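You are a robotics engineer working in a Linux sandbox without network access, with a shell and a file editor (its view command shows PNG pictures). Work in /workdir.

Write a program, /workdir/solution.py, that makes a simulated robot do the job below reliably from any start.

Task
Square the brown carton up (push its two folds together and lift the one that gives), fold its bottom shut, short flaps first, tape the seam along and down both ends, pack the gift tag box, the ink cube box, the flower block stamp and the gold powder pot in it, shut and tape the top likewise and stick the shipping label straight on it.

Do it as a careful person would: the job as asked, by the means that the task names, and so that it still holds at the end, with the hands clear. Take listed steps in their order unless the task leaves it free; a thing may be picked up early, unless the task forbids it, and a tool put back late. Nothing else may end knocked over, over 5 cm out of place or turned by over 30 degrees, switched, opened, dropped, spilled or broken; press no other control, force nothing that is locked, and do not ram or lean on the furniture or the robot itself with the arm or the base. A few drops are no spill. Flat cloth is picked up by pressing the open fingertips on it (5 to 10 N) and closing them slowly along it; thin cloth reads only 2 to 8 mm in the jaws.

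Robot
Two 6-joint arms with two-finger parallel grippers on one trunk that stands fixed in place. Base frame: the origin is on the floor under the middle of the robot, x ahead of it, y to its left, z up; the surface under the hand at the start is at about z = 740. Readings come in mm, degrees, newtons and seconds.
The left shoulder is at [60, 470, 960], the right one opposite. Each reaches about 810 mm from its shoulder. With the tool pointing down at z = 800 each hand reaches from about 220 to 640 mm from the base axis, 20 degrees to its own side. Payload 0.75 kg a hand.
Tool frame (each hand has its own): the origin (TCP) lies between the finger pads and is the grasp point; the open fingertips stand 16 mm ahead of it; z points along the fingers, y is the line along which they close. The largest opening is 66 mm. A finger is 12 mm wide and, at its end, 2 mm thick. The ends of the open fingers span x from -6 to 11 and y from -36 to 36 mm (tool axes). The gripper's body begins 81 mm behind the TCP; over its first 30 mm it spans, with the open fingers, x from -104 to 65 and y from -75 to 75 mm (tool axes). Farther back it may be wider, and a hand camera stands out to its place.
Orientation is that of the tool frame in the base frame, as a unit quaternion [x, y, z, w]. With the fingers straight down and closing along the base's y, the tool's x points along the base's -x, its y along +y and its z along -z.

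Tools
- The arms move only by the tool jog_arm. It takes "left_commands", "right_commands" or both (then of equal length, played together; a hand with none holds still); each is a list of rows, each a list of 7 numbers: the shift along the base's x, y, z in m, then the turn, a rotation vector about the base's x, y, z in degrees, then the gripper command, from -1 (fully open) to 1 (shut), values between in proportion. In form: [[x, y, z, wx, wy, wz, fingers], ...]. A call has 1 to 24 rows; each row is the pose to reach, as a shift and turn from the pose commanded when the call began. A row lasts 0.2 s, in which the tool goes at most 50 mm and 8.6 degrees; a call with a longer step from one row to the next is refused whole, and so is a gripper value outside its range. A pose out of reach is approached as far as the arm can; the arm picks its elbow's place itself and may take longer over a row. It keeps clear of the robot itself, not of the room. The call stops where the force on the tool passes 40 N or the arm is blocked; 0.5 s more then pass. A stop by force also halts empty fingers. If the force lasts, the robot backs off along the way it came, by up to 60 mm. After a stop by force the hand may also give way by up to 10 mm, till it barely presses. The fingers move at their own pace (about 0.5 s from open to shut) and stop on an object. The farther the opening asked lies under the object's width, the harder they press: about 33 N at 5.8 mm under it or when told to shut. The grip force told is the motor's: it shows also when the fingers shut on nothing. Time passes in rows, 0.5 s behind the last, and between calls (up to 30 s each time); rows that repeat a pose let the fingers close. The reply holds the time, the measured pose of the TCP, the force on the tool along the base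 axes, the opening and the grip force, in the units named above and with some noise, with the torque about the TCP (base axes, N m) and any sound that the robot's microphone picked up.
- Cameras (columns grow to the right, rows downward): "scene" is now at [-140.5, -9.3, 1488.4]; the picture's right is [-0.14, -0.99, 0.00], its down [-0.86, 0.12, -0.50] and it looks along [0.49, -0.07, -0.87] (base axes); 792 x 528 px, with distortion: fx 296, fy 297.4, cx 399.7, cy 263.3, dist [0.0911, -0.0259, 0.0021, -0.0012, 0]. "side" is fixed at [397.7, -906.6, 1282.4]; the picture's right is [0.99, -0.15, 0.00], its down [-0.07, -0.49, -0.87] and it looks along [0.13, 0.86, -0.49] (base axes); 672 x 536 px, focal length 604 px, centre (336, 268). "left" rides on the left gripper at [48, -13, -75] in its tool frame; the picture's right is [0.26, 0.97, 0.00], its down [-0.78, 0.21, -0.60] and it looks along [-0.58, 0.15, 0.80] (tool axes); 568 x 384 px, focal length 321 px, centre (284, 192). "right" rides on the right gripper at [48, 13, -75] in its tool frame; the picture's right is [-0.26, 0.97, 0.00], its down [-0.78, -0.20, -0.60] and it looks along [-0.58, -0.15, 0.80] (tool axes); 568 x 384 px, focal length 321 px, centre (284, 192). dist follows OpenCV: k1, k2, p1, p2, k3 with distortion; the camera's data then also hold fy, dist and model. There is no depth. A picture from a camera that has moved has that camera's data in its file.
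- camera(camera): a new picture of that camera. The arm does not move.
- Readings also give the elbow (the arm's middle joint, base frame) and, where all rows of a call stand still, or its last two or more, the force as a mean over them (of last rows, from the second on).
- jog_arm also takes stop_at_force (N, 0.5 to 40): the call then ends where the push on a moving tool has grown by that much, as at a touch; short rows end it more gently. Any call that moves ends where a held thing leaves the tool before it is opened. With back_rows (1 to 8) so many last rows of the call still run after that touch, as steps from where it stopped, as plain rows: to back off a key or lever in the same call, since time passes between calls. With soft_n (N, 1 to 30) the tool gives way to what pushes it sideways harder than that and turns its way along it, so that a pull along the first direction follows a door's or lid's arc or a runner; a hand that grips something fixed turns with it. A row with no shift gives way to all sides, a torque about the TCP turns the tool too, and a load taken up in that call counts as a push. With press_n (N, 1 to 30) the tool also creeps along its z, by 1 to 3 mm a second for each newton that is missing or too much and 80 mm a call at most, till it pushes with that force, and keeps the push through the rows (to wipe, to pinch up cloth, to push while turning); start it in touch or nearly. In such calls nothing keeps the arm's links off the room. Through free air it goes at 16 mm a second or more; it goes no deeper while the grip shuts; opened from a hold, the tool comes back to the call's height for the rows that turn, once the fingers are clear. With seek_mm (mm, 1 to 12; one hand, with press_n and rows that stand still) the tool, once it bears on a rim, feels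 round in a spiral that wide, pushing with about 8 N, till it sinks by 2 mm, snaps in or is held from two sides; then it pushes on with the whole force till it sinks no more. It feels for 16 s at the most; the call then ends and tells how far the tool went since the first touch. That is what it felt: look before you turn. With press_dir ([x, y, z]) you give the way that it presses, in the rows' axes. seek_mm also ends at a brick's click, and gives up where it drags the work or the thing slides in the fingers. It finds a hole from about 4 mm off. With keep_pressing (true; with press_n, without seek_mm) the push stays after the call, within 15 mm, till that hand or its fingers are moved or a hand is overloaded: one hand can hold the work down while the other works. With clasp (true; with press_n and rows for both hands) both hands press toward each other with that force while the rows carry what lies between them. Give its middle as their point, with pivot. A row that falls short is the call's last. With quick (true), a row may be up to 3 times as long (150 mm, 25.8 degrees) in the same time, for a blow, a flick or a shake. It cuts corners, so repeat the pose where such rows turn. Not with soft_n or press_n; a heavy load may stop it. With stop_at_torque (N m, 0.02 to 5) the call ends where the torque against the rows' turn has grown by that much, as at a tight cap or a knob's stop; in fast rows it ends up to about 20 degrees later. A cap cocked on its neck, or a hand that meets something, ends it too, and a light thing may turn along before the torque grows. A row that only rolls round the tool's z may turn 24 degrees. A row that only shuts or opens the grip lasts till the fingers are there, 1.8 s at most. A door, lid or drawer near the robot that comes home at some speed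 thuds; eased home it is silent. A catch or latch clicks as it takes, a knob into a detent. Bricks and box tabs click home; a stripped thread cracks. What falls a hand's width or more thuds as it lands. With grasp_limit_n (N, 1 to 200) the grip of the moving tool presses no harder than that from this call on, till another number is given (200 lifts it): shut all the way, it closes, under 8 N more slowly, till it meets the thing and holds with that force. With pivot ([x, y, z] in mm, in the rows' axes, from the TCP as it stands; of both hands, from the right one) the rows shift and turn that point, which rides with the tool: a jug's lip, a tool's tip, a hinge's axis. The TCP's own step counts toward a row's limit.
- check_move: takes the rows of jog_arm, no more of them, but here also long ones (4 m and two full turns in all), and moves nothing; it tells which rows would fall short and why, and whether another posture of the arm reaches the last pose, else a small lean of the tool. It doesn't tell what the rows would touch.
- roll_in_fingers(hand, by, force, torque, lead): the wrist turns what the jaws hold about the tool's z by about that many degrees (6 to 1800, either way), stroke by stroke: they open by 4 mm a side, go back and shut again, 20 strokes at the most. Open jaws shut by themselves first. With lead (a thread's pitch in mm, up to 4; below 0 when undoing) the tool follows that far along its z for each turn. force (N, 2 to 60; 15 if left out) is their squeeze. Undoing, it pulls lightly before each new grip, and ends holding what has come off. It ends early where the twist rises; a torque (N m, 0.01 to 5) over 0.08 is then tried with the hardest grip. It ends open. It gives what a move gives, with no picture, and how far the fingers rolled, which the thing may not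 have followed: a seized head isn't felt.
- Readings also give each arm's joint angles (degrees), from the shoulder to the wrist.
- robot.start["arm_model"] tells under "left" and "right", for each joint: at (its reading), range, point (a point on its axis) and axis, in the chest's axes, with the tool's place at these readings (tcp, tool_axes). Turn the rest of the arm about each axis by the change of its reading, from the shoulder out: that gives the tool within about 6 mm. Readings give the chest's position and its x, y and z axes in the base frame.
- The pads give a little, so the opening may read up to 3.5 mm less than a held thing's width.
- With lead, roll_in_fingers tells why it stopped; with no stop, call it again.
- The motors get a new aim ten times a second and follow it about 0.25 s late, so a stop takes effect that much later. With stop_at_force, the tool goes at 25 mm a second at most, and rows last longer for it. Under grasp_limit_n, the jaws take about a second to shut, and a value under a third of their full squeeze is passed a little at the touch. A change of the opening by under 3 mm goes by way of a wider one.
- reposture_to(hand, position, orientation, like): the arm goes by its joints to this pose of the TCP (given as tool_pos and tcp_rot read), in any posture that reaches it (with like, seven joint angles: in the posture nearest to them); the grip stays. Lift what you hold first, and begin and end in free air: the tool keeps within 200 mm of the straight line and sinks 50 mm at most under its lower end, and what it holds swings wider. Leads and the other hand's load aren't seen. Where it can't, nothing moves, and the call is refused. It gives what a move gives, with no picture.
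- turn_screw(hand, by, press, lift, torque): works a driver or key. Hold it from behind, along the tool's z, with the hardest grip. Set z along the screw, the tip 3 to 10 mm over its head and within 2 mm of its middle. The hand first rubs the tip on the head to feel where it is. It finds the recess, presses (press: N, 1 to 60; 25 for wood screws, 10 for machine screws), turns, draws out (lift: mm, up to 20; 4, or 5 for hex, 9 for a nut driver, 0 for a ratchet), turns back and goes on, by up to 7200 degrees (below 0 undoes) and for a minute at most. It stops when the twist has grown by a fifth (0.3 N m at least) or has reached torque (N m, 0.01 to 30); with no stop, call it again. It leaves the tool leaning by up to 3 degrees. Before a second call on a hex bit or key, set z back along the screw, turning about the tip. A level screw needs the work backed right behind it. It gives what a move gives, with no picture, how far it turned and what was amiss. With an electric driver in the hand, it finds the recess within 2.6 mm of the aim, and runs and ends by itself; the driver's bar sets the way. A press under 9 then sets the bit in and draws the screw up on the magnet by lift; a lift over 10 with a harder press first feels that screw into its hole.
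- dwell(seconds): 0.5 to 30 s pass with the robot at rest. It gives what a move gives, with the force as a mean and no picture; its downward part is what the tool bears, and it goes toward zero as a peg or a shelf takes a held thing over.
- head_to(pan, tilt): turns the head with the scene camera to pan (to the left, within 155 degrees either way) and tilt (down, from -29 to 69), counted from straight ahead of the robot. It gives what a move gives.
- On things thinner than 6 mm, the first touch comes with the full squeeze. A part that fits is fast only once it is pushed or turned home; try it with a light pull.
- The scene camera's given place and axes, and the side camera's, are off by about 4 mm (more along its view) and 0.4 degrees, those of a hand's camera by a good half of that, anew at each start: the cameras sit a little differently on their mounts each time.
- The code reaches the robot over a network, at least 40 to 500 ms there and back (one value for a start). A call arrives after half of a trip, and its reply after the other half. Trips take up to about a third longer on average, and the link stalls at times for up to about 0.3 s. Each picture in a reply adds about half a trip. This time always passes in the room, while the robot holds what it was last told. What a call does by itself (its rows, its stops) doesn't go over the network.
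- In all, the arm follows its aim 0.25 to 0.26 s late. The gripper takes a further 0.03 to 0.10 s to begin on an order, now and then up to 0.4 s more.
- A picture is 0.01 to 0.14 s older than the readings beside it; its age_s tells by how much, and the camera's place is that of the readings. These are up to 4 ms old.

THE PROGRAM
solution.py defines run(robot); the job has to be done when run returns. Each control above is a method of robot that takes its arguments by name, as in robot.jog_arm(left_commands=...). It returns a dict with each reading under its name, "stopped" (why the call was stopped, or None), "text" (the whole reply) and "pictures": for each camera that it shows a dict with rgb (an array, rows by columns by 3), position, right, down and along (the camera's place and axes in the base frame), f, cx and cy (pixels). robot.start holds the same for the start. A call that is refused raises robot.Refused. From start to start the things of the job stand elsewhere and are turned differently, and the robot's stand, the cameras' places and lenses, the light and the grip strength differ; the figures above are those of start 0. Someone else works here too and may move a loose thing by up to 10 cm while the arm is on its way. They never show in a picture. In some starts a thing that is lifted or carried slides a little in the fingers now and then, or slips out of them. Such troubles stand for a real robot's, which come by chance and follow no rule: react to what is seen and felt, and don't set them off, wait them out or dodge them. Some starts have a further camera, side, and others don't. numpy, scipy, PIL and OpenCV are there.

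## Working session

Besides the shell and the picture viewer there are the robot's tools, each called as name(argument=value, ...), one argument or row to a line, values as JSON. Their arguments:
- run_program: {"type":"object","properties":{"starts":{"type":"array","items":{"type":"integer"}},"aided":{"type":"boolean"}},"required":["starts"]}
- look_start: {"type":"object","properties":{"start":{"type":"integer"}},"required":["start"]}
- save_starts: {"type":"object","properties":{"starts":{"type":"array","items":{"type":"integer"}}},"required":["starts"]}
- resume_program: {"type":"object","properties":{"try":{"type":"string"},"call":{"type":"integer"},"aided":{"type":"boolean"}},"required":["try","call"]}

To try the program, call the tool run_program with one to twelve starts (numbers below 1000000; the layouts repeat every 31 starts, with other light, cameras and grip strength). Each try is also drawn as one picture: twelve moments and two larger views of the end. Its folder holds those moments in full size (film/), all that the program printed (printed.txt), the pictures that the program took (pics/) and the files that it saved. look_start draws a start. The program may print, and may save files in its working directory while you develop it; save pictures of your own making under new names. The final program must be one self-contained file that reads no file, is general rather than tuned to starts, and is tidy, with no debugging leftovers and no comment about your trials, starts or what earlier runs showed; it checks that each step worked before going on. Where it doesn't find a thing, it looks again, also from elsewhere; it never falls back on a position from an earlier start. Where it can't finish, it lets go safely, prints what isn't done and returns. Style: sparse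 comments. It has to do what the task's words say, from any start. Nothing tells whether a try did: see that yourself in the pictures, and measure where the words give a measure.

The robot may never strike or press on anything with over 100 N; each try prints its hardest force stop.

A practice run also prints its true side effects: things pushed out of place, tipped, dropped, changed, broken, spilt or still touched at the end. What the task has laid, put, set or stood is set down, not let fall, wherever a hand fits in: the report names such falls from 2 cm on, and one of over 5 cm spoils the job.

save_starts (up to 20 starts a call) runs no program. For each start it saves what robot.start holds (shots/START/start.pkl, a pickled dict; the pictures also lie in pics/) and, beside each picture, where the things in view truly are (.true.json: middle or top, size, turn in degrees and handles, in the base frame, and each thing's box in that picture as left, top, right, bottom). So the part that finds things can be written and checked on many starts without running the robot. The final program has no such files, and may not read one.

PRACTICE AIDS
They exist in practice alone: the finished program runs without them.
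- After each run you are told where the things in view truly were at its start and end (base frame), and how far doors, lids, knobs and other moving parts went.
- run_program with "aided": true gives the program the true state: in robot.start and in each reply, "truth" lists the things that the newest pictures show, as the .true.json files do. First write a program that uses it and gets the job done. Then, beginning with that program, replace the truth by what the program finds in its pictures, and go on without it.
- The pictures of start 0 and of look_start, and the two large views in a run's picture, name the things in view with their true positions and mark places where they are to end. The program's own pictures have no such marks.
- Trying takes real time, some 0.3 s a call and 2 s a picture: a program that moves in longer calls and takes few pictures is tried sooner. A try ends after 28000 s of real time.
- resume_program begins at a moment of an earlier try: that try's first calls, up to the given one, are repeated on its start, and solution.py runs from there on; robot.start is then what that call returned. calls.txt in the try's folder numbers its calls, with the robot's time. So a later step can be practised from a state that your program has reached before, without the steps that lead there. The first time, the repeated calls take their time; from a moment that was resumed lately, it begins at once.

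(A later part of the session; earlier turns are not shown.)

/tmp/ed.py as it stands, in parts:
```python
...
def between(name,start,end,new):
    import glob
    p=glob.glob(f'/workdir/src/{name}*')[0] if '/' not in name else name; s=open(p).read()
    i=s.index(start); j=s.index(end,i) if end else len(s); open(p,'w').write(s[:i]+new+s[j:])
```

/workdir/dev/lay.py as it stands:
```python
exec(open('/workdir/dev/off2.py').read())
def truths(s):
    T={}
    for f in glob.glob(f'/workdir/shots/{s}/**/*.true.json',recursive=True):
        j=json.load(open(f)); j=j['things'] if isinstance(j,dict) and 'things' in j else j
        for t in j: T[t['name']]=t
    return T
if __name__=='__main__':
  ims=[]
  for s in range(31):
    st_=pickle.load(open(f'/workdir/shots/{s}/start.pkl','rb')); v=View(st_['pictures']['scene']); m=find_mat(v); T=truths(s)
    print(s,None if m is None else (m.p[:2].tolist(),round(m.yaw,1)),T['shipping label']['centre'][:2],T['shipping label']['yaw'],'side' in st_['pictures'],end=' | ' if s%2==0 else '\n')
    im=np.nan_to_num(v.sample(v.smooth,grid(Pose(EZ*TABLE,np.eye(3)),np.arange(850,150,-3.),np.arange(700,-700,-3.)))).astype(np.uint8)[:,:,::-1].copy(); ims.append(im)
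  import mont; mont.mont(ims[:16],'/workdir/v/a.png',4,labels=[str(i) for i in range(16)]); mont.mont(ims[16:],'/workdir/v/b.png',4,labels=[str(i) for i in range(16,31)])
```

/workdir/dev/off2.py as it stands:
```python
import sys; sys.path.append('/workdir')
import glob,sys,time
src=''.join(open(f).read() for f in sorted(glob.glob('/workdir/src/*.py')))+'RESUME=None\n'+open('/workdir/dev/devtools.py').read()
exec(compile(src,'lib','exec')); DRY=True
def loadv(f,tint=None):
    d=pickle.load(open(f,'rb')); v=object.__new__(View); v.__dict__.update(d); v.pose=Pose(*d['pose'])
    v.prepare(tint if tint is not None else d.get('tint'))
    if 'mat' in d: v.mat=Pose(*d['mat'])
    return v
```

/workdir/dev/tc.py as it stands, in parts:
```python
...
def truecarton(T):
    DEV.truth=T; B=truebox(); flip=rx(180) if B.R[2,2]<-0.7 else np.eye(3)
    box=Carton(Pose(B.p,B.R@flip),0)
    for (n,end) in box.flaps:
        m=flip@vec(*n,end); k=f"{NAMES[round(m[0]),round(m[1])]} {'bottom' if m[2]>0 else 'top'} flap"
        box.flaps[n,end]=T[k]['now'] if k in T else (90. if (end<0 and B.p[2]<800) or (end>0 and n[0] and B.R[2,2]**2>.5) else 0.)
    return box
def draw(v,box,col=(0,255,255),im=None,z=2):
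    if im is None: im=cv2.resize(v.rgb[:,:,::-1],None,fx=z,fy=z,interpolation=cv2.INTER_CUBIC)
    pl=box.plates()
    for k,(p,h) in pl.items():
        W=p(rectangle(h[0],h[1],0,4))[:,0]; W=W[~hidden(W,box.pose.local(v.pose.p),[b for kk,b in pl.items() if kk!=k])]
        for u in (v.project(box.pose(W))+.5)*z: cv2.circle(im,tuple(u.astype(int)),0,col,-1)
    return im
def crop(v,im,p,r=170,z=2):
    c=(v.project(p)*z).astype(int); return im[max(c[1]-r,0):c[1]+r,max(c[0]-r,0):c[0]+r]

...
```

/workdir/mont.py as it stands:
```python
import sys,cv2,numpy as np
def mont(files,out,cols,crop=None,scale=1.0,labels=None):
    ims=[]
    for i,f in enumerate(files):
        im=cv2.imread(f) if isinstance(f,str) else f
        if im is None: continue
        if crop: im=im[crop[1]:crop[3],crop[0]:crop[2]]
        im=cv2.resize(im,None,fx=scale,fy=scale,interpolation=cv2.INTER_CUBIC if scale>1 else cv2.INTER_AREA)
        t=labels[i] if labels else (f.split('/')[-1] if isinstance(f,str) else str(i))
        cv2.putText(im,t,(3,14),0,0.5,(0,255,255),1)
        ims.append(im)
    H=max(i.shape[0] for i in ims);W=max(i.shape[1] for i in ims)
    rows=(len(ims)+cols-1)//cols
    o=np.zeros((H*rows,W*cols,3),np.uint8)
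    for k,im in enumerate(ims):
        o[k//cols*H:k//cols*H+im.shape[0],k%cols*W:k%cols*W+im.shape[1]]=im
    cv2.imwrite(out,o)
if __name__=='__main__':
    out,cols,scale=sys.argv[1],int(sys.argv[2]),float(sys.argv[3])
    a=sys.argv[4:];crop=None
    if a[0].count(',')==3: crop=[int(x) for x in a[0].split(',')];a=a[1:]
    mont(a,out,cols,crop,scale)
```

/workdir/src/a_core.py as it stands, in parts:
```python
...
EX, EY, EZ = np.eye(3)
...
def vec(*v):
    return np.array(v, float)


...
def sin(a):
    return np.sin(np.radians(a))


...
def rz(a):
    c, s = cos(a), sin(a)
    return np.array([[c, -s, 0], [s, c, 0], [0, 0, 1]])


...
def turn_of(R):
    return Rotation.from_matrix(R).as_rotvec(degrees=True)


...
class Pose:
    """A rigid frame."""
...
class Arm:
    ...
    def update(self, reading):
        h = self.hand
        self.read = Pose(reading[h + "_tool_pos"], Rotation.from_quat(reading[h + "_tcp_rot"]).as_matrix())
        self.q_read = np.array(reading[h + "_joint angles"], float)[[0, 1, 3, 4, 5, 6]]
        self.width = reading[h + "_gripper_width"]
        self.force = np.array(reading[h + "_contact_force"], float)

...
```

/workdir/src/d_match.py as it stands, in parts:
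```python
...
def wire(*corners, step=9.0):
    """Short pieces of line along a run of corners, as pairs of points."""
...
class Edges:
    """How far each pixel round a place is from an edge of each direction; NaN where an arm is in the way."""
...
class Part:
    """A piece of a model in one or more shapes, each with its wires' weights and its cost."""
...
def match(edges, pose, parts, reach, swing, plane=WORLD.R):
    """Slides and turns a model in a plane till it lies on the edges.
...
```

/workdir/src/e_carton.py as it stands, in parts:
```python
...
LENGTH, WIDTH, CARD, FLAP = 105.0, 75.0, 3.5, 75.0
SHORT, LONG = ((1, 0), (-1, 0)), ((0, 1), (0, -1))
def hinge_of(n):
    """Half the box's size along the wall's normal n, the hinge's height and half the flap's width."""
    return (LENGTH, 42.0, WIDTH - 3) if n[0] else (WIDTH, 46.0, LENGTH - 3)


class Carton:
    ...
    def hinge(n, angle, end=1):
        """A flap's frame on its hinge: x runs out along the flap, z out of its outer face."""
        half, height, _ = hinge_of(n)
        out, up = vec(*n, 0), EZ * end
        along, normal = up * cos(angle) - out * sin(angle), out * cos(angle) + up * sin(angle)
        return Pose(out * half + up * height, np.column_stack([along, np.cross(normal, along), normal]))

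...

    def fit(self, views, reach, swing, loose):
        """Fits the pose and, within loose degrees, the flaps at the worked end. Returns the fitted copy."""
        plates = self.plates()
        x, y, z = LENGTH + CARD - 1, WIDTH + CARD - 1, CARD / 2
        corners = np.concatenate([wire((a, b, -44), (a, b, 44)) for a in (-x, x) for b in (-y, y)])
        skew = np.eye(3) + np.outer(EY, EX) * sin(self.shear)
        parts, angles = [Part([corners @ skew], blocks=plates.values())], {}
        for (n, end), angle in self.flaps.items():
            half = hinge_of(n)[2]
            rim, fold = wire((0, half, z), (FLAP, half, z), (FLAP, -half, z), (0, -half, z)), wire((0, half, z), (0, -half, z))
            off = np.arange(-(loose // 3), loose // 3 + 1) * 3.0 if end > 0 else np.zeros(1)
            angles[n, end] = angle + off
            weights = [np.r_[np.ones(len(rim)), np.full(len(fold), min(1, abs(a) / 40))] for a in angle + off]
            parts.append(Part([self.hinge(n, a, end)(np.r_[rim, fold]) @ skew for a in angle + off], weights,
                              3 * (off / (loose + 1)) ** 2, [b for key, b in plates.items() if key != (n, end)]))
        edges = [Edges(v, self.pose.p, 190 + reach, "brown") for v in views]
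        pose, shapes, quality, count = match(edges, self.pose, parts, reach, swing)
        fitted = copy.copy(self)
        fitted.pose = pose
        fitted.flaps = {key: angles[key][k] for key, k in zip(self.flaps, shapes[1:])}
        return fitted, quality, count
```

```bash
cd /workdir; cat src/j_pack.py src/k_label.py src/z_run.py; cat dev/devtools.py dev/t5.py dev/tt.py
```

```text
# ---------------------------------------------------------------- carrying the carton between the hands

CORNER = vec(LENGTH + CARD, -WIDTH - CARD, 0)


def clasp(hand, tilt, gap, z, roll):
    """An open hand round one of two opposite corners, in the carton's frame."""
    inward = -SIDE[hand] * unit([1, -1, 0])
    return tip_at(SIDE[hand] * CORNER + inward * (33 - gap) + EZ * z, aim(heading(inward), tilt, roll))


def carry(rig, ends, route, rate_end, z, roll):
    """Takes the carton by two corners to the first good one of ends.

    route(start, tilt, *end) gives the carton's poses, each with the hands' tilt."""
    box, feet = rig.things["carton"], footprints(rig)

    def poses(hand, way):
        apart = [pose @ clasp(hand, tilt, 42, z, roll) for pose, tilt in (way[0], way[-1])]
        return apart[:1] + [pose @ clasp(hand, tilt, 0, z, roll) for pose, tilt in way] + apart[1:]

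    def rate(option):
        yield (floor_gap(feet, option[0], BOX_HALF) + 5) / 35
        for h in HANDS:
            yield ease(rig, h, poses(h, route(box.pose, tilt, *option)), strain=13.4, clear=6)
        yield from rate_end(option[0])

    tilt = choose((32, 40, 48, 56), lambda tilt: (ease(rig, h, poses(h, [(box.pose, tilt)]), strain=13.4) for h in HANDS),
                  "to clasp the carton")
    option = choose(ends, rate, "to move the carton")
    for h in HANDS:
        travel(rig, h, *poses(h, route(box.pose, tilt, *option)), grip=OPEN)
    way = route(track(rig).pose, tilt, *option)
    rig.move({h: box.pose @ clasp(h, tilt, 14, z, roll) for h in HANDS}, speed=10)
    rig.settle(*HANDS)
    stops = [{h: (pose @ clasp(h, tilt, 0, z, roll), None, -SIDE[h] * 11 * pose.R @ unit(CORNER)) for h in HANDS}
             for pose, tilt in way]
    rig.move(stops[0], speed=4)
    rig.move(*stops[1:-1], speed=12)
    rig.move(stops[-1], speed=6)
    rig.move({h: poses(h, way)[-1] for h in HANDS}, speed=8)
    box.pose = option[0]


def turn_over(rig):
    """Turns the carton about its diagonal and sets it on its taped bottom."""
    box, axle = rig.things["carton"], Pose(-EZ * 16, rz(heading(CORNER)))

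    def route(start, tilt, end, sense):
        down, high = end @ Pose(NOTHING, rx(180)), Pose((430, end.p[1] - 20, 925), rz(-75))
        return ([(start, tilt), (start + EZ * 30, tilt - 5)]
                + [(high @ Pose(NOTHING, rx(sense * a)) @ axle.inv(), 15 * cos(a)) for a in range(0, 181, 15)]
                + [(down + EZ * 25, -30), (down + EZ * 2, -34)])

    ends = [(U, sense) for U in spots(425, 35, ON_END, (-100, -90, -110), 100) for sense in (1, -1)]
    carry(rig, ends, route, lambda U: closing_ease(rig, U, -50), -16, 180)
    box.flaps = {(n, end): 0 if end > 0 else 90 for n, end in box.flaps}
    track(rig, 9)


# ---------------------------------------------------------------- packing

PLACES = {"gift tag box": (-57, 19, 0, 90, 8), "ink cube box": (47, -24, 0, 78, 0),
          "flower block stamp": (40, 39, 90, 72, 0), "gold powder pot": (-45, -45, -90, 78, 0)}


def spread_flaps(rig):
    """Bends the top flaps outwards, opposite ones together, to make room for the hand."""
    box = rig.things["carton"]
    for pair, inset, slopes in (((LEFT, RIGHT), 30, ((-85, 60), (70, 60))), ((BACK, FRONT), 22, ((-75, 58), (65, 58)))):
        def hands(angle, r, gap):
            return {h: tip_at(box.flap(n, angle)(r, 0, -gap), aim(*slope)) for h, n, slope in zip(HANDS, pair, slopes)}

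        out = [(0, 105, 30), (0, 62, inset), (-15, 62, 7), (-30, 62, 5), (-45, 60, 4), (-60, 58, 4), (-85, 54, 3), (-105, 52, 3)]
        for h in HANDS:
            travel(rig, h, *[hands(*p)[h] for p in out], grip=SHUT, margin=15)
        track(rig)
        rig.move(*[hands(*p) for p in out], speed=10)
        rig.move(*[hands(*p) for p in ((-70, 60, 4), (-40, 75, 10), (-25, 115, 10))], speed=15)
        box.flaps.update({(n, 1): -54 for n in pair})
    park(rig, "right")
    track(rig, 24)


def lowering(box, place):
    """A thing's poses on its way down to its place in the carton."""
    x, y, yaw = place
    inner, end = (Pose((*box.pose(a, b, 0)[:2], TABLE + 2 * CARD), box.pose.R @ rz(yaw)) for a, b in ((0.8 * x, 0.75 * y), (x, y)))
    return [inner + EZ * 110, inner + EZ * 68, end + EZ * 42, end + EZ * 12, end]


def grips(good):
    """Ways to take a thing: by how much it will be turned in the hand, and the hand's pose on it."""
    *_, pitch, off = PLACES[good.name]
    away = heading(good.pose.p - SHOULDER["left"]) - good.pose.yaw
    turns = [away + a for a in (0, 30, -30, 60, -60, 90, -90)] if good.round else sorted((0, 180), key=lambda a: abs(wrap(a - away)))
    return [(a, tip_at((off, 0, good.top - 15), rx(lean) @ aim(0, pitch - less))) for less, lean in
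            ((0, 0), (8, 0), (0, 8), (0, -8), (8, 8), (8, -8), (16, 0), (8, 16), (8, -16), (24, 0)) for a in turns]


def grip_ease(rig, good, turned, hold):
    grip, width = good.pose @ Pose(NOTHING, rz(turned)) @ hold, good.size[1]
    yield ease(rig, "left", [grip + EZ * 60, grip], strain=13.6, clear=2, without=(good.name,),
               touching=("table", "board"), width=min(66, width + 16))
    yield ease(rig, "left", [pose @ hold for pose in lowering(rig.things["carton"], PLACES[good.name][:3])],
               strain=13.6, clear=0, without=(good.name, "carton"), width=width)


def pack(rig, good):
    box, arm = rig.things["carton"], rig["left"]
    x, y, yaw = PLACES[good.name][:3]
    length, width, height = good.size

    def plan():
        a, arm.hold = choose(grips(good), lambda option: grip_ease(rig, good, *option), f"to grip the {good.name}")
        grip = Pose(NOTHING, rz(a)) @ arm.hold
        return [grip + EZ * 60, grip]

    above, grip = close_in(rig, "left", good, plan, opening(min(66, width + 16)))
    rig.go("left", above - EZ * 25)
    rig.settle("left", within=1)
    rig.go("left", grip, speed=12)
    rig.jaws("left", SHUT)
    require(abs(arm.width - width + 2) < 5, f"the {good.name} was not gripped")
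    arm.held = rig.things.pop(good.name)
    arm.cargo = np.array([(*arm.hold.local((s, 0, height / 2)), width / 2) for s in np.linspace(-0.5, 0.5, 4) * (length - width)])
    rig.go("left", grip + EZ * 70, speed=15)
    travel(rig, "left", *[pose @ arm.hold for pose in lowering(box, (x, y, yaw))], margin=15)
    way = lowering(track(rig), (x, y, yaw))
    rig.go("left", *[pose @ arm.hold for pose in way[:-1]], speed=12)
    rig.settle("left", within=1)
    rig.go("left", way[-1] @ arm.hold, speed=5)
    rig.jaws("left", opening(width + 7))
    good.pose, good.z, good.packed = way[-1], way[-1].p[2], True
    rig.things[good.name], arm.held, arm.cargo = good, None, None
    rig.go("left", way[-1] @ arm.hold + EZ * 25, way[0] @ arm.hold + EZ * 10, speed=15)
    rig.look("left")


def pack_goods(rig):
    """In the order of the list, except that a thing which hems another in goes before it."""
    waiting = [rig.things[name] for name in PLACES if not rig.things[name].packed]
    while waiting:
        views = [rig.look("scene")]
        for good in waiting:
            good.find(views, good.pose.p, 120)
        good = choose(waiting, lambda good: [0.4 + max(min(grip_ease(rig, good, *option)) for option in grips(good)[:28])],
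                      "to grip the goods")
        pack(rig, good)
        waiting.remove(good)
    for name in PLACES:
        del rig.things[name]


# ---------------------------------------------------------------- the label

LABEL_PLACE = Pose((0, -24, TOP), rz(180))
LAYING = ((-18, 100, 20), (-18, 68, 20), (-20, 55, 20), (-30, 40, 22), (-38, 20, 26), (-42, 4, 30))


def peeling(yaw, pitch):
    """The right hand's poses in the label's frame: before its free end, on it, and drawing it off."""
    grip = tip_at((-42, 0, -1), aim(yaw, pitch, 90))
    return [grip - rz(yaw) @ EX * 32, grip] + [grip + shift for shift in ((-8, 0, 12), (-25, 0, 35), (-40, 0, 70), (-45, 0, 115))]


def laying(yaw, s, z, tilt):
    """The right hand with the label's end at s and z in the frame of the label's place."""
    return tip_at((s, 0, z), ry(tilt) @ aim(yaw, 0, 90))


def dab(s, z):
    return tip_at((s, 0, z), aim(180, 55))


def label_pinch(rig):
    label = rig.things["shipping label"]
    options = [(yaw, pitch) for pitch in (20, 27, 34) for yaw in (0, -15, 15, -30, 30)] + [(-45, 27), (45, 27), (-45, 36), (0, 45)]
    return choose(options, lambda pinch: [ease(rig, "right", [label.pose @ pose for pose in peeling(*pinch)], clear=4,
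                                               touching=(label.name,), width=22)], "to take the label")


def bring_to_labelling(rig):
    yaw, _ = label_pinch(rig)

    def route(start, tilt, end):
        return [(start, tilt)] + [(start.towards(end, t) + EZ * 4, tilt) for t in (0, 0.33, 0.66, 1)] + [(end, tilt)]

    def rate(U):
        place = U @ LABEL_PLACE
        yield ease(rig, "right", [place @ laying(yaw, *p) for p in LAYING + ((-120, 50, 30),)], clear=4, width=12)
        yield ease(rig, "left", [place @ dab(100, 80), place @ dab(35, 0), place @ dab(-50, 0)])

    carry(rig, [(U,) for U in spots(430, 10, ON_END, (-80, -70, -90), 100)], route, rate, 12, 0)
    track(rig)


def stick_label(rig):
    box, label, arm = rig.things["carton"], rig.things["shipping label"], rig["right"]
    way = close_in(rig, "right", label, lambda: peeling(*label_pinch(rig)), opening(22), 10)
    pinch = heading(label.pose.R.T @ way[1].R[:, 2])
    rig.go("right", way[0])
    rig.settle("right", within=1)
    rig.go("right", way[1], speed=8)
    rig.jaws("right", SHUT)
    rig.go("right", *way[2:], speed=10)
    arm.cargo = np.array([(*laying(pinch, -42, 0, 0).local((x, y, 0)), 14) for x in (-30, -5, 20, 45) for y in (-26, 0, 26)])
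    place = box.pose @ LABEL_PLACE
    travel(rig, "right", *[place @ laying(pinch, *p) for p in LAYING])
    travel(rig, "left", place @ dab(100, 80), place @ dab(0, 0), grip=opening(40))
    place = track(rig).pose @ LABEL_PLACE
    rig.go("right", place @ laying(pinch, *LAYING[0]))
    rig.settle("right", within=1)
    rig.go("right", *[place @ laying(pinch, *p) for p in LAYING[1:]], speed=6)

    def press(s):
        rig.move({"left": place @ dab(s, 14)}, {"left": (place @ dab(s, 1), None, -EZ * 10)}, speed=8)

    rig.go("left", place @ dab(35, 25))
    press(35)
    rig.go("left", place @ dab(35, 14))
    press(5)
    rig.go("right", place @ laying(pinch, -40, 8, 30), grip=opening(12), hold=3)
    rig.go("right", place @ laying(pinch, -75, 8, 30), speed=4)
    arm.cargo = None
    rig.go("right", place @ laying(pinch, -120, 50, 30))
    for before, s in ((5, -25), (-25, -47)):
        rig.go("left", place @ dab(before, 14))
        press(s)
    rig.go("left", place @ dab(-47, 20), place @ dab(60, 110))
    rig.look("left")
    park(rig, *HANDS)
    rig.look("scene")


# ---------------------------------------------------------------- the job

STEPS = [("find the things", survey), ("square the carton", square_carton), ("stand it up", stand_up),
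         ("fold the bottom", fold_flaps), ("take the tape gun", take_gun), ("bring it to taping", bring_to_taping),
         ("tape the bottom", tape_seam), ("turn the carton over", turn_over), ("spread the flaps", spread_flaps),
         ("pack the goods", pack_goods), ("fold the top", fold_flaps), ("take the tape gun", take_gun),
         ("bring it to taping", bring_to_taping), ("tape the top", tape_seam), ("bring it to labelling", bring_to_labelling),
         ("stick the label on", stick_label)]


def run(robot):
    rig = Rig(robot)
    for i, (name, step) in enumerate(STEPS):
        try:
            step(rig)
        except (Failed, robot.Refused) as trouble:
            print(f"Not done, because {trouble}:", ", ".join(name for name, _ in STEPS[i:]))
            return
# ---- development only
import pickle, json, time, base64, traceback
np.set_printoptions(precision=1, suppress=True, linewidth=170)
_T0 = time.time()
class DEV: calls=0; t=0; truth={}; n=0; robot=None
def log(*a):
    with open('log.txt', 'a') as f: print(f'[{DEV.calls} {DEV.t:.0f}s]', *a, file=f)
_call = Rig.call
def _dcall(self, name, **args):
    try: r = _call(self, name, **args)
    except Exception as e:
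        log('REFUSED', name, e); raise
    if name != 'check_move': DEV.calls += 1
    DEV.t = r.get('t', DEV.t)
    if r.get('truth') is not None: DEV.truth = {t['name'].replace('brown carton ', ''): t for t in r['truth']}
    if name != 'camera':
        for l in r['text'].split('\n'):
            k = l.split(':')[0]
            if not (k.startswith(('left_', 'right_', 'chest', 'head pan')) or k == 't' or 'joints allow' in k): log('  text:', l[:260])
    return r
Rig.call = _dcall
_look = Rig.look
def _dlook(self, name):
    if DRY: return
    v = _look(self, name); w = copy.copy(v); del w.smooth, w.green, w.brown
    d = dict(w.__dict__); d['pose'] = (v.pose.p, v.pose.R); d.pop('on_tool', None); d['truth'] = DEV.truth
    d['arms'] = {h: (self[h].pose.p, self[h].pose.R, self[h].width, self[h].q) for h in HANDS}
    if self.mat is not None: d['mat'] = (self.mat.p, self.mat.R)
    pickle.dump(d, open(f'v{DEV.calls:03d}_{name}.pkl', 'wb')); cv2.imwrite(f'v{DEV.calls:03d}_{name}.jpg', v.rgb[:, :, ::-1], [1, 92])
    return v
Rig.look = _dlook
def side(rig):
    try: p = rig.call('camera', camera='side')['pictures']['side']
    except Exception: return
    cv2.imwrite(f'v{DEV.calls:03d}_side.jpg', p['rgb'][:, :, ::-1], [1, 92])
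def st(rig, h):
    a = rig[h]; return f"{h[0]} p{a.pose.p} err{a.pose.p-a.target.p} {turn_of(a.pose.R@a.target.R.T)} F{a.force} w{a.width}"
def tr(*names):
    out = []
    for n, t in DEV.truth.items():
        if names and not any(k in n for k in names): continue
        out.append(f"{n}={t['now']:.0f}" if 'now' in t else f"{n}@{t.get('centre', t.get('top'))} y{t.get('yaw')} t{t.get('tilt')}")
    return '; '.join(out)
def enc(o):
    if isinstance(o, np.ndarray): return {'__a': o.tolist()}
    if isinstance(o, (np.floating, np.integer, np.bool_)): return o.item()
    if isinstance(o, dict): return {'__d': [[k, enc(v)] for k, v in o.items()]}
    if isinstance(o, tuple): return {'__t': [enc(v) for v in o]}
    if isinstance(o, list): return [enc(v) for v in o]
    if o is DEV.robot: return {'__r': 0}
    if isinstance(o, View): return None
    if hasattr(o, '__dict__'): return {'__o': type(o).__name__, 'v': enc(o.__dict__)}
    return o
def tup(k): return tuple(map(tup,k)) if isinstance(k,list) else k
def dec(o):
    if isinstance(o, list): return [dec(v) for v in o]
    if not isinstance(o, dict): return o
    if '__a' in o: return np.array(o['__a'])
    if '__d' in o: return {tup(k): dec(v) for k, v in o['__d']}
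    if '__t' in o: return tuple(dec(v) for v in o['__t'])
    if '__r' in o: return DEV.robot
    x = object.__new__(globals()[o['__o']]); x.__dict__.update(dec(o['v']))
    return x
def ckpt(name, state):
    json.dump({'calls': DEV.calls, 't': DEV.t, 'state': enc(state)}, open(f'ck_{name}.json', 'w')); log('CKPT', name, 'real', round(time.time() - _T0))
def restore(robot):
    DEV.robot = robot
    if RESUME is None: return None
    r = json.loads(RESUME); DEV.calls, DEV.t = r['calls'], r['t']; S=dec(r['state'])
    return S
DRY=False
def er(rig,h):
    a=rig[h]; return f"{h[0]}e{a.pose.p-a.target.p} F{np.round(a.force).astype(int)}"
NAMES={(1,0):'right',(-1,0):'left',(0,1):'back',(0,-1):'front'}
def truebox():
    """box frame from truth of the walls' flaps (Z towards the bottom)"""
    T=DEV.truth; P=[];Q=[]
    for n,q in (('brown carton',(0,-76.7,0)),('back wall',(0,76.7,0)),('left wall',(-106.7,0,0)),('right wall',(106.7,0,0))):
        if n in T: P.append(T[n]['centre']); Q.append(q)
    for e,s in (('bottom',1),('top',-1)):
        for n,q in (('front',(0,-75,46*s)),('back',(0,75,46*s)),('left',(-105,0,42*s)),('right',(105,0,42*s))):
            if f'{n} {e} flap' in T: P.append(T[f'{n} {e} flap']['pivot']); Q.append(q)
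    P,Q=np.array(P,float),np.array(Q,float); u,_,v=np.linalg.svd((P-P.mean(0)).T@(Q-Q.mean(0))); R=u@np.diag([1,1,np.linalg.det(u@v)])@v
    return Pose(P.mean(0)-R@Q.mean(0),R)
import os
exec(open('/workdir/dev/tt.py').read())
def held_wires():
    x,y,_=Gun.ROLL; a,b,_=Gun.ROLLER
    return np.concatenate([circle(x,y,z,r) for z,r in ((25,55),(25,38),(-25,55))]
        +[wire((x+55*cos(25),y+55*sin(25),z),(a-12,b-6,z),(a,b-13,z),step=6) for z in (25,-25)]
        +[wire((a+13*cos(t),b+13*sin(t),-25),(a+13*cos(t),b+13*sin(t),25),step=6) for t in (-60,)]
        +[wire((-60,s,z),(50,s,z)) for s,z in ((-9,14),(9,14),(-9,-14),(9,-14))])
ims=[]
for run in ('067_start2','067_start27','067_start3','067_start5','065_start1'):
  for ck in (5,12):
    if not os.path.exists(f'/workdir/runs/{run}/ck_{ck}.json'): continue
    J=json.load(open(f'/workdir/runs/{run}/ck_{ck}.json')); arm=dec(J['state'])['rig']['right']
    allf=sorted(glob.glob(f'/workdir/runs/{run}/v*_scene.pkl'))
    for k in (6,):
        f=[f for f in allf if int(f[-13:-10])>=J['calls']+k][0]; v=loadv(f); p,R,w,q=v.arms['right']; G=Pose(p,R)@arm.hold.inv()
        pad=Pose(arm.hold.p,np.eye(3)); Wr=held_wires()-pad.p; t=time.time()
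        blocks=[(pad.inv()@a,b) for a,b in Gun().solids()[:5]]
        P,_,qual,n=match([Edges(v,G(110,0,0),200,None)],G@pad,[Part([Wr],blocks=blocks)],8,24,G.R@rx(90))
        G2=P@pad.inv(); d=(G@pad).inv()@P
        im=cv2.resize(v.rgb[:,:,::-1],None,fx=3,fy=3,interpolation=cv2.INTER_CUBIC)
        X=held_wires()[:,0]; X=X[~hidden(X,G2.local(v.pose.p),Gun().solids()[:5])]
        for u in (v.project(G2(X))+.5)*3: cv2.circle(im,tuple(u.astype(int)),1,(0,255,255),-1)
        T=v.truth.get('teal tape gun'); print(run,ck,'q',round(qual,2),n,d.p,turn_of(d.R),'tilt',np.degrees(np.arccos(G2.R[2,2])).round(1),T and (T['tilt'],G2.R.T@(G2(93.5,17.5,0)-T['centre'])),round(time.time()-t,1))
        c=(v.project(G(120,0,0))*3).astype(int); ims.append(cv2.copyMakeBorder(im,250,250,200,200,0)[c[1]:c[1]+450,c[0]+70:c[0]+330])
cv2.imwrite('/workdir/v/a.png',np.hstack(ims))
exec(open('/workdir/dev/tc.py').read())
exec(open('/workdir/dev/lay.py').read().split("if __name__")[0].split('\n',1)[1])
def truepose(th,T):
    if isinstance(th,Gun):
        t=T.get('teal tape gun'); return t and Pose(Pose((*t['centre'][:2],769),rz(t['yaw']))(-93.5,-17.5,0),rz(t['yaw']))
    if isinstance(th,Flat): t=T.get('brown carton'); return t and Pose((*t['centre'][:2],740),rz(t['yaw']))
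    t=T.get(th.name)
    return t and Pose((*t['centre'][:2],th.z),rz(t['yaw']+(90 if isinstance(th,Label) else 0)))
def err(th,T):
    p=truepose(th,T)
    if p is None: return None
    return np.r_[(th.pose.p-p.p)[:2],0 if getattr(th,'round',0) else wrap(th.pose.yaw-p.yaw,180 if isinstance(th,Good) else 360)]
def drawt(v,th,im,pose=None,z=2,col=(0,255,255)):
    pose=pose or th.pose; W=th.wires()[:,0]; W=W[~hidden(W,pose.local(v.pose.p),th.solids())]
    for u in (v.project(pose(W))+.5)*z: cv2.circle(im,tuple(u.astype(int)),1,col,-1)
def runtruth(s):
    T=truths(s)
    for f in sorted(glob.glob(f'/workdir/runs/058_start{s}/v*.pkl')): T.update(pickle.load(open(f,'rb'))['truth'])
    return T
```

```bash
cd /workdir; cat dev/tc.py dev/ed.py dev/dry.py logs.sh; ls runs | tail -12; ls runs/067_start27 | grep -E 'v4[4-9].*pkl' | tr '\n' ' '; ls runs/067_start5 | grep -E 'v4[2-9].*pkl' | tr '\n' ' '
```

```text
exec(open('/workdir/dev/off2.py').read())
import mont
def truecarton(T):
    DEV.truth=T; B=truebox(); flip=rx(180) if B.R[2,2]<-0.7 else np.eye(3)
    box=Carton(Pose(B.p,B.R@flip),0)
    for (n,end) in box.flaps:
        m=flip@vec(*n,end); k=f"{NAMES[round(m[0]),round(m[1])]} {'bottom' if m[2]>0 else 'top'} flap"
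        box.flaps[n,end]=T[k]['now'] if k in T else (90. if (end<0 and B.p[2]<800) or (end>0 and n[0] and B.R[2,2]**2>.5) else 0.)
    return box
def draw(v,box,col=(0,255,255),im=None,z=2):
    if im is None: im=cv2.resize(v.rgb[:,:,::-1],None,fx=z,fy=z,interpolation=cv2.INTER_CUBIC)
    pl=box.plates()
    for k,(p,h) in pl.items():
        W=p(rectangle(h[0],h[1],0,4))[:,0]; W=W[~hidden(W,box.pose.local(v.pose.p),[b for kk,b in pl.items() if kk!=k])]
        for u in (v.project(box.pose(W))+.5)*z: cv2.circle(im,tuple(u.astype(int)),0,col,-1)
    return im
def crop(v,im,p,r=170,z=2):
    c=(v.project(p)*z).astype(int); return im[max(c[1]-r,0):c[1]+r,max(c[0]-r,0):c[0]+r]

def cases(runs):
    rng=np.random.default_rng(0); out=[]
    for p in runs:
        T={}
        for f in sorted(glob.glob(f'/workdir/runs/{p}*/v*_scene.pkl')):
            v=loadv(f); T={**{k:t for k,t in T.items() if 'flap' in k},**v.truth}
            if sum('flap' in k for k in v.truth)<4: continue
            box=truecarton(v.truth); DEV.truth=T; b2=truecarton(T); box.flaps=b2.flaps; up=abs(box.pose.R[2,2])
            if not (up>0.997 or abs(box.pose.R[2,1])>0.998): continue
            prior=copy.deepcopy(box); R=box.pose.R
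            prior.pose=Pose(box.pose.p+vec(*rng.uniform(-18,18,2),0),rz(rng.uniform(-8,8))@R)
            for n in SHORT+LONG: prior.flaps[n,1]+=rng.uniform(-15,15)
            out.append((f,v,box,prior))
    return out
def evaluate(C,show=False):
    E=[]; ims=[]; labs=[]
    for f,v,box,prior in C:
        t=time.time(); got,q,c=prior.fit([v],30,12,30); t=time.time()-t
        e=got.pose.p-box.pose.p; a=turn_of(got.pose.R@box.pose.R.T)[2]; fe=np.array([got.flaps[n,1]-box.flaps[n,1] for n in SHORT+LONG])
        E.append((*e[:2],a,q,c,*fe,t))
        if show and (np.hypot(*e[:2])>5 or abs(a)>2.5):
            print(f[14:17],f[-14:-10],e[:2],round(a,1),round(q,2),round(c),fe.round()); ims.append(crop(v,draw(v,got),box.pose.p)); labs.append(f[14:17]+f[-14:-10])
    E=np.array(E); r=lambda x: np.round(x,2).tolist(); print(PAR,len(E),'mean',r(E.mean(0)[:5]),'std',r(E.std(0)[:4]),'flap',r(np.median(np.abs(E[:,5:9]))),r(np.mean(np.abs(E[:,5:9])>15)),'t',r(E[:,9].mean()))
    if ims: mont.mont(ims[:12],'/workdir/v/a.png',4,labels=labs)
def edit(name,*pairs):
    import glob
    p=glob.glob(f'/workdir/src/{name}*')[0] if '/' not in name else name; s=open(p).read()
    for a,b in zip(pairs[::2],pairs[1::2]):
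        assert s.count(a)==1,(name,s.count(a),a); s=s.replace(a,b)
    open(p,'w').write(s)
def between(name,start,end,new):
    import glob
    p=glob.glob(f'/workdir/src/{name}*')[0] if '/' not in name else name; s=open(p).read()
    i=s.index(start); j=s.index(end,i) if end else len(s); open(p,'w').write(s[:i]+new+s[j:])
# dry.py [-v] starts... : perfect robot and perception on the true layouts
import sys,os,re
exec(open('/workdir/dev/tt.py').read())
V='-v' in sys.argv; starts=[int(a) for a in sys.argv[1:] if a.isdigit()] or range(31)
def where():
    f=sys._getframe(2)
    while f:
        if f.f_code.co_filename=='lib' and f.f_code.co_name not in ('move','go','jaws','settle','travel','play','park','roll','press','close_in'): return f'{f.f_code.co_name}:{f.f_lineno}'
        f=f.f_back
def put(a,q,grip): a.goal=q; a.grip=grip; a.q_read=q-a.offset-FLEX*weight_torque(a.hand,q,a.load); a.read=forward(a.hand,a.q_read); a.width=33*(1-grip)
NOTE=[]; CNT=[0,0]
def play(self,tracks,hold,**o):
    w=where(); worst={}; lim={h:(99,99,0,0) for h in tracks}; n=len(next(iter(tracks.values()))); CNT[0]+=(n+hold+23)//24; CNT[1]+=n+hold
    for i in range(n):
        for h in tracks:
            q=tracks[h][i][0]; lim[h]=(min(lim[h][0],room(q)),min(lim[h][1],abs(q[4])),max(lim[h][2],np.abs(q-self[h].goal).max()),max(lim[h][3],abs(weight_torque(h,q,self[h].load)[1]))); put(self[h],q,tracks[h][i][1]); self[h].push=tracks[h][i][2]
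        if i%2 and i<n-1: continue
        for h in tracks:
            s=Space(self,h,touching=('carton','table','board')+tuple(PLACES)+(('tape gun',) if 'gun' in w else ('shipping label',) if 'label' in w else ()),width=self[h].width)
            for nm,g in zip(s.names+('arm',),s.gaps(self[h].goal)): worst[h[0],nm]=min(worst.get((h[0],nm),999),g)
    bad=[f'{h}:{nm} {g:.0f}' for (h,nm),g in worst.items() if g<(8 if V else 0)]+[f'{h[0]}:room {l[0]:.0f} q4 {l[1]:.0f} step {l[2]:.0f} T {l[3]:.1f}' for h,l in lim.items() if l[0]<2 or l[2]>30 or l[3]>13]
    if not V: bad=[b for b in bad if 'carton' not in b and not ('arm' in b and 'label' in w)]
    if bad: NOTE.append(f'{w} '+', '.join(bad))
Rig.play=play; Rig.call=lambda self,name,**k: {'stopped':None}; Rig.look=lambda s,n: CNT.__setitem__(0,CNT[0]+1)
Thing.find0=Thing.find; Flat.find0=Flat.find; Thing.find=Flat.find=lambda *a,**k: True
def track(rig,*a,**k): CNT[0]+=1; return rig.things['carton']
_req=require
def require(ok,text):
    if 'gripped' not in text and 'DRY' not in text: _req(ok,text)
_choose=choose
def choose(options,rate,purpose):
    t=time.time(); c=_choose(options,rate,purpose); r=list(rate(c)); i=[k for k,o in enumerate(options) if o is c][0]; t=time.time()-t
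    if V or min(r)<0.6 or t>8: NOTE.append(f'{purpose} #{i} {np.round(np.minimum(r,1),1).tolist()} {t:.0f}s')
    return c
_route=Space.route
def route(self,a,b,m=25.):
    t=time.time()
    try: r=_route(self,a,b,m)
    except Failed:
        for q in (a,b): g=self.gaps(q); NOTE.append(str((q.round(),[( (self.names+('arm',))[i],round(g[i])) for i in np.argsort(g)[:3]])))
        raise
    if time.time()-t>2: NOTE.append(f'{where()} route {time.time()-t:.0f}s {len(r)}')
    return r
Space.route=route
def why(rig,hand,poses,load=None,without=('carton',),touching=('table',),**held):
    for q in postures(hand,poses[0]):
        track,least=follow(hand,q,poses); sp=Space(rig,hand,without,touching,False,**held); g=np.array([sp.gaps(q) for q in track]).min(0); T=np.array(track)
        print('   ',hand,'least',round(least),'n',len(track),'minq4',np.abs(T[:,4]).min().round(),'gap',g.min().round(),sp.names[g.argmin()],'torque',round(max(abs(weight_torque(hand,q,load)[1]) for q in track),1),T[0].round(),T[-1].round())
def setup(s):
    st_=pickle.load(open(f'/workdir/shots/{s}/start.pkl','rb')); v=View(st_['pictures']['scene']); T=runtruth(s)
    class R: start=st_; Refused=KeyError
    rig=Rig(R); rig.mat=find_mat(v)
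    for h in HANDS: put(rig[h],inverse(h,rest_pose(h)),OPEN)
    rig.things={"table": [block(rig.mat, (-MAT[0] - 35, -1200, -140), (900, 1200, 0))], "room": furniture(rig, v)}
    goods=the_goods()
    for th in [Flat(rig.mat), Gun(), Label()] + goods:
        th.pose=truepose(th,T)
        if th.pose is None and not th.find0([v],rig.mat(20,370 if th in goods else -370,0),360):
            assert isinstance(th,Gun),th.name; th.pose=Pose(rig.mat(-113,-272,29),rz(0)); print('fake gun')
        rig.things[th.name]=th
    rig.things["board"] = [block(Pose(good.pose.p, goods[0].pose.R), (-72, -42, -8), (72, 42, 0)) for good in goods]
    return rig
Carton.fit=lambda self,*a: (self,1,200)
for s in starts:
    t=time.time(); NOTE.clear(); CNT[:]=0,0; rig=setup(s); F=rig.things['carton'].pose
    for name,step in STEPS[1:int(os.environ.get('N',99))]:
        try: step(rig)
        except Failed as e: NOTE.append(f'FAILED {name}: {e} '+str([f'{f.name}:{f.lineno}' for f in traceback.extract_tb(e.__traceback__)][1:4])); break
    print(s,'mat',rig.mat.p[:2],'F',F.p[:2],round(F.yaw),CNT,f'{time.time()-t:.0f}s'); print(''.join(f'    {n}\n' for n in dict.fromkeys(re.sub(r' \d+s$','',n) for n in NOTE)),end='',flush=True)
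#!/bin/bash
# logs.sh run [tail]
for D in /workdir/runs/$1*; do echo "== ${D##*/}"; tail -${2:-99} $D/log.txt | cut -c1-${W:-230}; tail -3 $D/printed.txt 2>/dev/null; done
062_start1
063_start1
064_start1
065_start1
066_start1
067_start0
067_start12
067_start2
067_start27
067_start3
067_start5
068_start0
v444_scene.pkl v448_scene.pkl v449_left.pkl v450_right.pkl v454_scene.pkl v455_left.pkl v456_right.pkl v471_scene.pkl v472_left.pkl v473_right.pkl v476_scene.pkl v421_scene.pkl v425_scene.pkl v426_left.pkl v427_right.pkl v431_scene.pkl v432_left.pkl v433_right.pkl v436_scene.pkl 
```

```bash
cd /workdir/dev; cat > e1.py <<'EOF'
from ed import *
between('e_','    def fit(self','\0' and None,'''    def shut(self, end=1):
        return min(self.flaps[n, end] for n in LONG) > 80

    def set_shut(self):
        self.flaps.update({(n, 1): 90.0 for n in SHORT + LONG})

    def fit(self, views, reach, swing, loose):
        """Fits the pose and, within loose degrees, the flaps at the worked end. Returns the fitted copy."""
        plates = self.plates()
        x, y, z = LENGTH + CARD - 1, WIDTH + CARD - 1, CARD / 2
        corners = np.concatenate([wire((a, b, -44), (a, b, 44)) for a in (-x, x) for b in (-y, y)])
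        skew = np.eye(3) + np.outer(EY, EX) * sin(self.shear)
        parts, angles = [Part([corners @ skew], blocks=plates.values())], {}
        for (n, end), angle in self.flaps.items():
            half = hinge_of(n)[2]
            sides = np.concatenate([wire((0, s * half, z), (FLAP, s * half, z)) for s in (1, -1)])
            rim, fold = (wire((r, half, z), (r, -half, z)) for r in (FLAP, 0))
            off = np.arange(-(loose // 3), loose // 3 + 1) * 3.0 if end > 0 else np.zeros(1)
            off = off[(off <= 0) | (angle + off <= 93)]
            angles[n, end] = angle + off
            shown = [(not (self.shut(end) and n[0]), not (self.shut(end) and a > 80), min(1, abs(a) / 40))
                     for a in angle + off]
            parts.append(Part([self.hinge(n, a, end)(np.r_[sides, rim, fold]) @ skew for a in angle + off],
                              np.repeat(shown, (len(sides), len(rim), len(fold)), axis=1),
                              3 * (off / (loose + 1)) ** 2, [b for key, b in plates.items() if key != (n, end)]))
        edges = [Edges(v, self.pose.p, 190 + reach, "brown") for v in views]
        pose, shapes, quality, count = match(edges, self.pose, parts, reach, swing)
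        fitted = copy.copy(self)
        fitted.pose = pose
        fitted.flaps = {key: angles[key][k] for key, k in zip(self.flaps, shapes[1:])}
        return fitted, quality, count


''')
EOF
python3 e1.py; cat > t6.py <<'EOF'
import os
exec(open('/workdir/dev/tt.py').read())
rng=np.random.default_rng(0); ims=[];labs=[]
for run in ('067_start5','067_start27','067_start3','067_start2','065_start1'):
    T={}
    for f in sorted(glob.glob(f'/workdir/runs/{run}/v*_scene.pkl')):
        v=loadv(f); T={**{k:t for k,t in T.items() if 'flap' in k},**v.truth}
        if sum('flap' in k or 'wall' in k for k in v.truth)<3: continue
        try: box=truecarton(v.truth); b2=truecarton(T)
        except Exception: continue
        box.flaps=b2.flaps
        if abs(box.pose.R[2,2])<.99 or not box.shut(): continue
        prior=copy.deepcopy(box); prior.set_shut(); prior.pose=Pose(box.pose.p+vec(*rng.uniform(-15,15,2),0),rz(rng.uniform(-6,6))@box.pose.R)
        got,q,c=prior.fit([v],25,12,0)
        print(run,f[-13:-10],(got.pose.p-box.pose.p)[:2],round(turn_of(got.pose.R@box.pose.R.T)[2],1),round(q,2),round(c),[round(box.flaps[n,1]) for n in LONG])
        if q<0.62: ims.append(crop(v,draw(v,got),box.pose.p,130)); labs.append(run[-3:]+f[-13:-10])
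mont.mont(ims[:12],'/workdir/v/a.png',4,labels=labs)
EOF
python3 t6.py
```

```text
067_start5 143 [ 0.1 -2.9] -0.7 0.56 198 [90, 90]
067_start5 147 [-0.5 -4.1] -0.7 0.53 189 [90, 90]
067_start5 174 [-2.8 -0.6] -0.0 0.56 185 [90, 90]
067_start5 195 [-2.9 -2.1] 0.2 0.6 223 [90, 90]
067_start5 199 [-2.7 -0.5] -0.1 0.66 171 [90, 90]
067_start5 203 [-2.2  0.9] 0.5 0.67 169 [90, 90]
067_start5 215 [-2.  -0.8] 0.5 0.65 212 [90, 90]
067_start5 368 [-3.8 -3.3] -0.0 0.55 152 [90, 90]
067_start5 375 [-3.5 -3.5] -0.7 0.55 152 [90, 90]
067_start5 400 [-3.1 -1.9] 0.0 0.59 117 [90, 90]
067_start5 421 [-0.7 -1.4] 0.3 0.49 158 [90, 90]
067_start5 425 [-3.4 -1.7] 0.6 0.49 101 [90, 90]
067_start5 431 [-1.4  0.1] -0.1 0.56 95 [90, 90]
067_start5 436 [-0.8 -0.4] 0.3 0.56 100 [90, 90]
067_start27 148 [ 0.9 -4.9] -3.5 0.44 181 [90, 90]
067_start27 155 [ 2.7 -5.7] -3.5 0.45 177 [90, 90]
067_start27 184 [-1.3 -3.1] -0.2 0.51 190 [90, 90]
067_start27 205 [-1.3 -3.7] -0.2 0.53 222 [90, 90]
067_start27 209 [ 0.1 -3. ] -0.1 0.59 173 [90, 90]
067_start27 213 [ 0.4 -2.1] -0.1 0.62 170 [90, 90]
067_start27 228 [-0.7 -2.5] -0.1 0.56 212 [90, 90]
067_start27 392 [-2.6 -4.5] -0.4 0.46 154 [90, 90]
067_start27 397 [-2.5 -4.2] -0.5 0.44 154 [90, 90]
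067_start27 423 [-2.8 -3.6] -0.2 0.46 119 [90, 90]
067_start27 444 [ 7.1 -2.9] -0.0 0.43 158 [90, 90]
067_start27 448 [-2.2 -3.3] 1.6 0.48 95 [90, 90]
067_start27 454 [-0.4 -2.2] 1.3 0.49 107 [90, 90]
067_start27 471 [ 2.  -3.2] 1.2 0.46 156 [90, 90]
067_start27 476 [ 1.5 -3. ] 0.1 0.45 154 [90, 90]
067_start3 170 [ 6.4 -0.6] 1.0 0.58 210 [90, 90]
067_start3 175 [ 4.4 -1. ] 0.9 0.58 210 [90, 90]
067_start3 204 [4.  0.4] 0.4 0.59 189 [90, 90]
067_start3 225 [ 6.  -0.8] 0.4 0.65 206 [90, 90]
067_start3 229 [6.2 0.4] 1.0 0.73 171 [90, 90]
067_start3 233 [4.1 1.2] 0.6 0.72 168 [90, 90]
067_start3 245 [5.2 0.8] 0.4 0.63 221 [90, 90]
067_start2 144 [-2.2  1. ] 0.3 0.58 186 [90, 90]
067_start2 148 [-1.6 -0.9] -0.1 0.59 195 [90, 90]
067_start2 173 [-0.7  1.3] 0.4 0.62 200 [90, 90]
065_start1 144 [ 1.  -2.3] -1.0 0.57 180 [90, 90]
065_start1 148 [ 1.9 -1.1] -0.1 0.59 181 [90, 90]
065_start1 174 [-0.1  0.3] 0.6 0.57 203 [90, 90]
065_start1 192 [-0.3 -0.7] 0.6 0.57 225 [90, 90]
065_start1 197 [2.1 0.1] -0.2 0.59 185 [90, 90]
065_start1 209 [0.8 0.3] 0.3 0.57 211 [90, 90]
```

View /workdir/v/a.png

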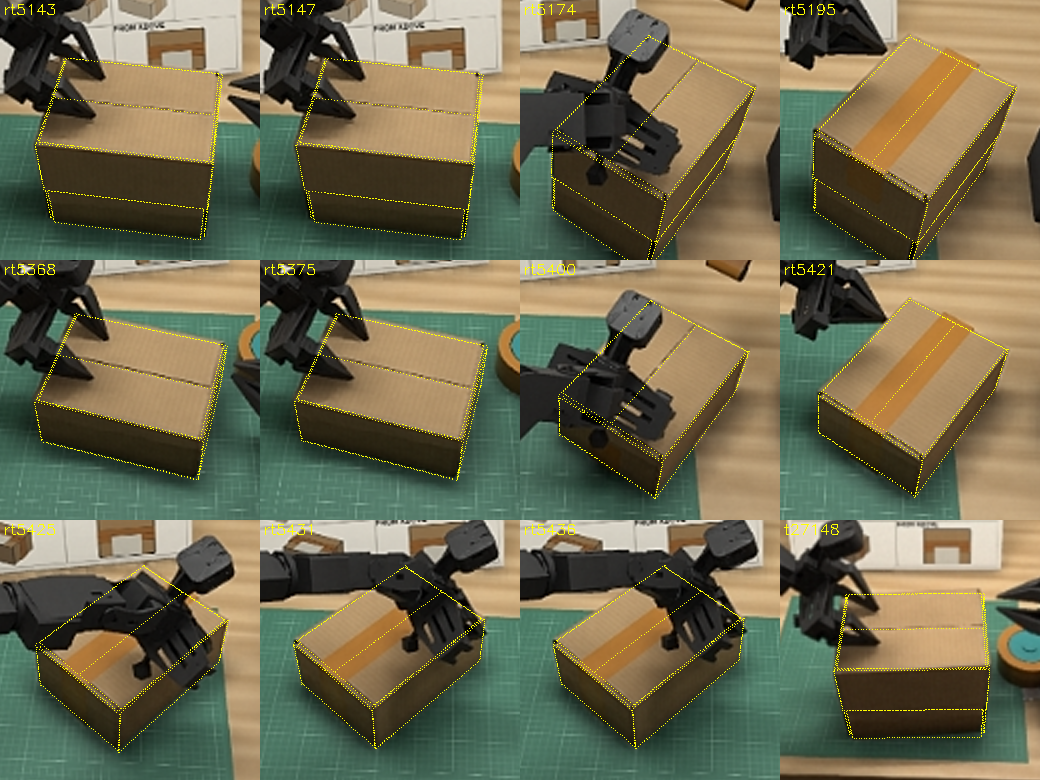

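```bash
cd /workdir; ls runs/067_start5 | grep -E 'v(19[0-9]|20[0-9]|21[0-9]|4[23][0-9]).*jpg' | tr '\n' ' '; ls runs/067_start5 | head -20; grep -i -E 'tape|heard' runs/067_start5/log.txt | cut -c1-200; ls runs/067_start27 | grep -E 'v(20[0-9]|21[0-9]|4[4-7][0-9]).*jpg' | tr '\n' ' '
```

```text
v195_scene.jpg v196_side.jpg v199_scene.jpg v200_side.jpg v203_scene.jpg v204_side.jpg v215_scene.jpg v216_side.jpg v421_scene.jpg v422_side.jpg v425_scene.jpg v426_left.jpg v427_right.jpg v428_side.jpg v431_scene.jpg v432_left.jpg v433_right.jpg v434_side.jpg v435_side.jpg v436_scene.jpg calls.txt
ck_0.json
ck_1.json
ck_10.json
ck_11.json
ck_12.json
ck_2.json
ck_3.json
ck_4.json
ck_5.json
ck_6.json
ck_7.json
ck_8.json
ck_9.json
ck_t102.json
ck_t108.json
ck_t117.json
ck_t127.json
ck_t137.json
ck_t144.json
[147 396s] close_in:1447 tape gun True [ 431.6 -184.8] 7 d0 true ([431.0, -186.0, 769.0], 6.0)
[151 408s] DONE 4 take the tape gun real 685
[169 450s] lay_tape:1884 q0.70 n224 d5 box [ 401. -112.] y-35 s0 [87, 87, 45, 48] err [-1.2  0.  -0.1] [ 0. -0.  0.] true [86, 87, 45, 50] th90
[175 460s] lay_tape:1890 q0.67 n211 d2 box [ 399. -113.] y-35 s0 [105, 105, 81, 84] err [-2.7 -0.2 -0.1] [ 0. -0.  0.] true [90, 90, 90, 90] th90
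[179 473s]   text: heard: rip, rip
[181 481s]   text: heard: rip, rip, rip
[187 500s]   text: heard: rip, rip, rip
[189 511s]   text: heard: rip, rip
[190 516s]   text: heard: snap
[196 529s] lay_tape:1909 q0.64 n266 d0 box [ 399. -113.] y-35 s0 [102, 105, 81, 60] err [-3.5 -1.1 -0.1] [-0.  0.  0.] true [90, 90, 90, 90] th90
[210 570s] DONE 6 tape the bottom real 1021
[375 977s] close_in:1447 tape gun True [ 435.6 -183.9] 7 d4 true ([435.0, -185.0, 769.0], 6.0)
[380 990s] DONE 11 take the tape gun real 1746
[396 1028s] lay_tape:1884 q0.68 n166 d3 box [402. -96.] y-35 s0 [99, 102, 45, 48] err [-1.4 -0.1 -0.3] [ 0. -0.  0.] true [87, 87, 47, 49] th90
[401 1035s] lay_tape:1890 q0.67 n146 d2 box [401. -97.] y-35 s0 [102, 105, 69, 90] err [-3.  -1.  -0.3] [ 0. -0.  0.] true [90, 90, 90, 90] th90
[405 1048s]   text: heard: rip, snap, rip, rip
[406 1051s]   text: heard: rip
[407 1056s]   text: heard: rip, rip, rip
[413 1076s]   text: heard: rip, rip, rip
[415 1086s]   text: heard: rip, rip, snap, rip
[416 1091s]   text: heard: snap
[422 1104s] lay_tape:1909 q0.57 n202 d1 box [401. -96.] y-34 s0 [105, 111, 78, 60] err [-3.2  0.  -0.3] [ 0. -0.  1.] true [90, 90, 90, 90] th90
[434 1130s] FAILED tape the top the carton is not as it should be ['tape_seam:1936', 'clear_gun_place:1930', 'track:2306', 'track:1467', 'require:25'] le[ 0.6 -1.   0.5] F[ 0  1 -6] re[  0.4  -3.  -10
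v205_scene.jpg v206_side.jpg v209_scene.jpg v210_side.jpg v213_scene.jpg v214_side.jpg v444_scene.jpg v445_side.jpg v448_scene.jpg v449_left.jpg v450_right.jpg v451_side.jpg v454_scene.jpg v455_left.jpg v456_right.jpg v457_side.jpg v471_scene.jpg v472_left.jpg v473_right.jpg v474_side.jpg v475_side.jpg v476_scene.jpg 
```

```bash
cd /workdir; R=runs/067_start5; python3 mont.py v/a.png 3 2 150,170,480,400 $R/v196_side.jpg $R/v204_side.jpg $R/v216_side.jpg $R/v422_side.jpg $R/v428_side.jpg $R/v435_side.jpg; python3 -c "
import cv2;im=cv2.imread('/workdir/v/a.png');print(im.shape);cv2.imwrite('/workdir/v/a.png',cv2.resize(im,None,fx=.7,fy=.7,interpolation=cv2.INTER_AREA))"
```

```text
(920, 1980, 3)
```

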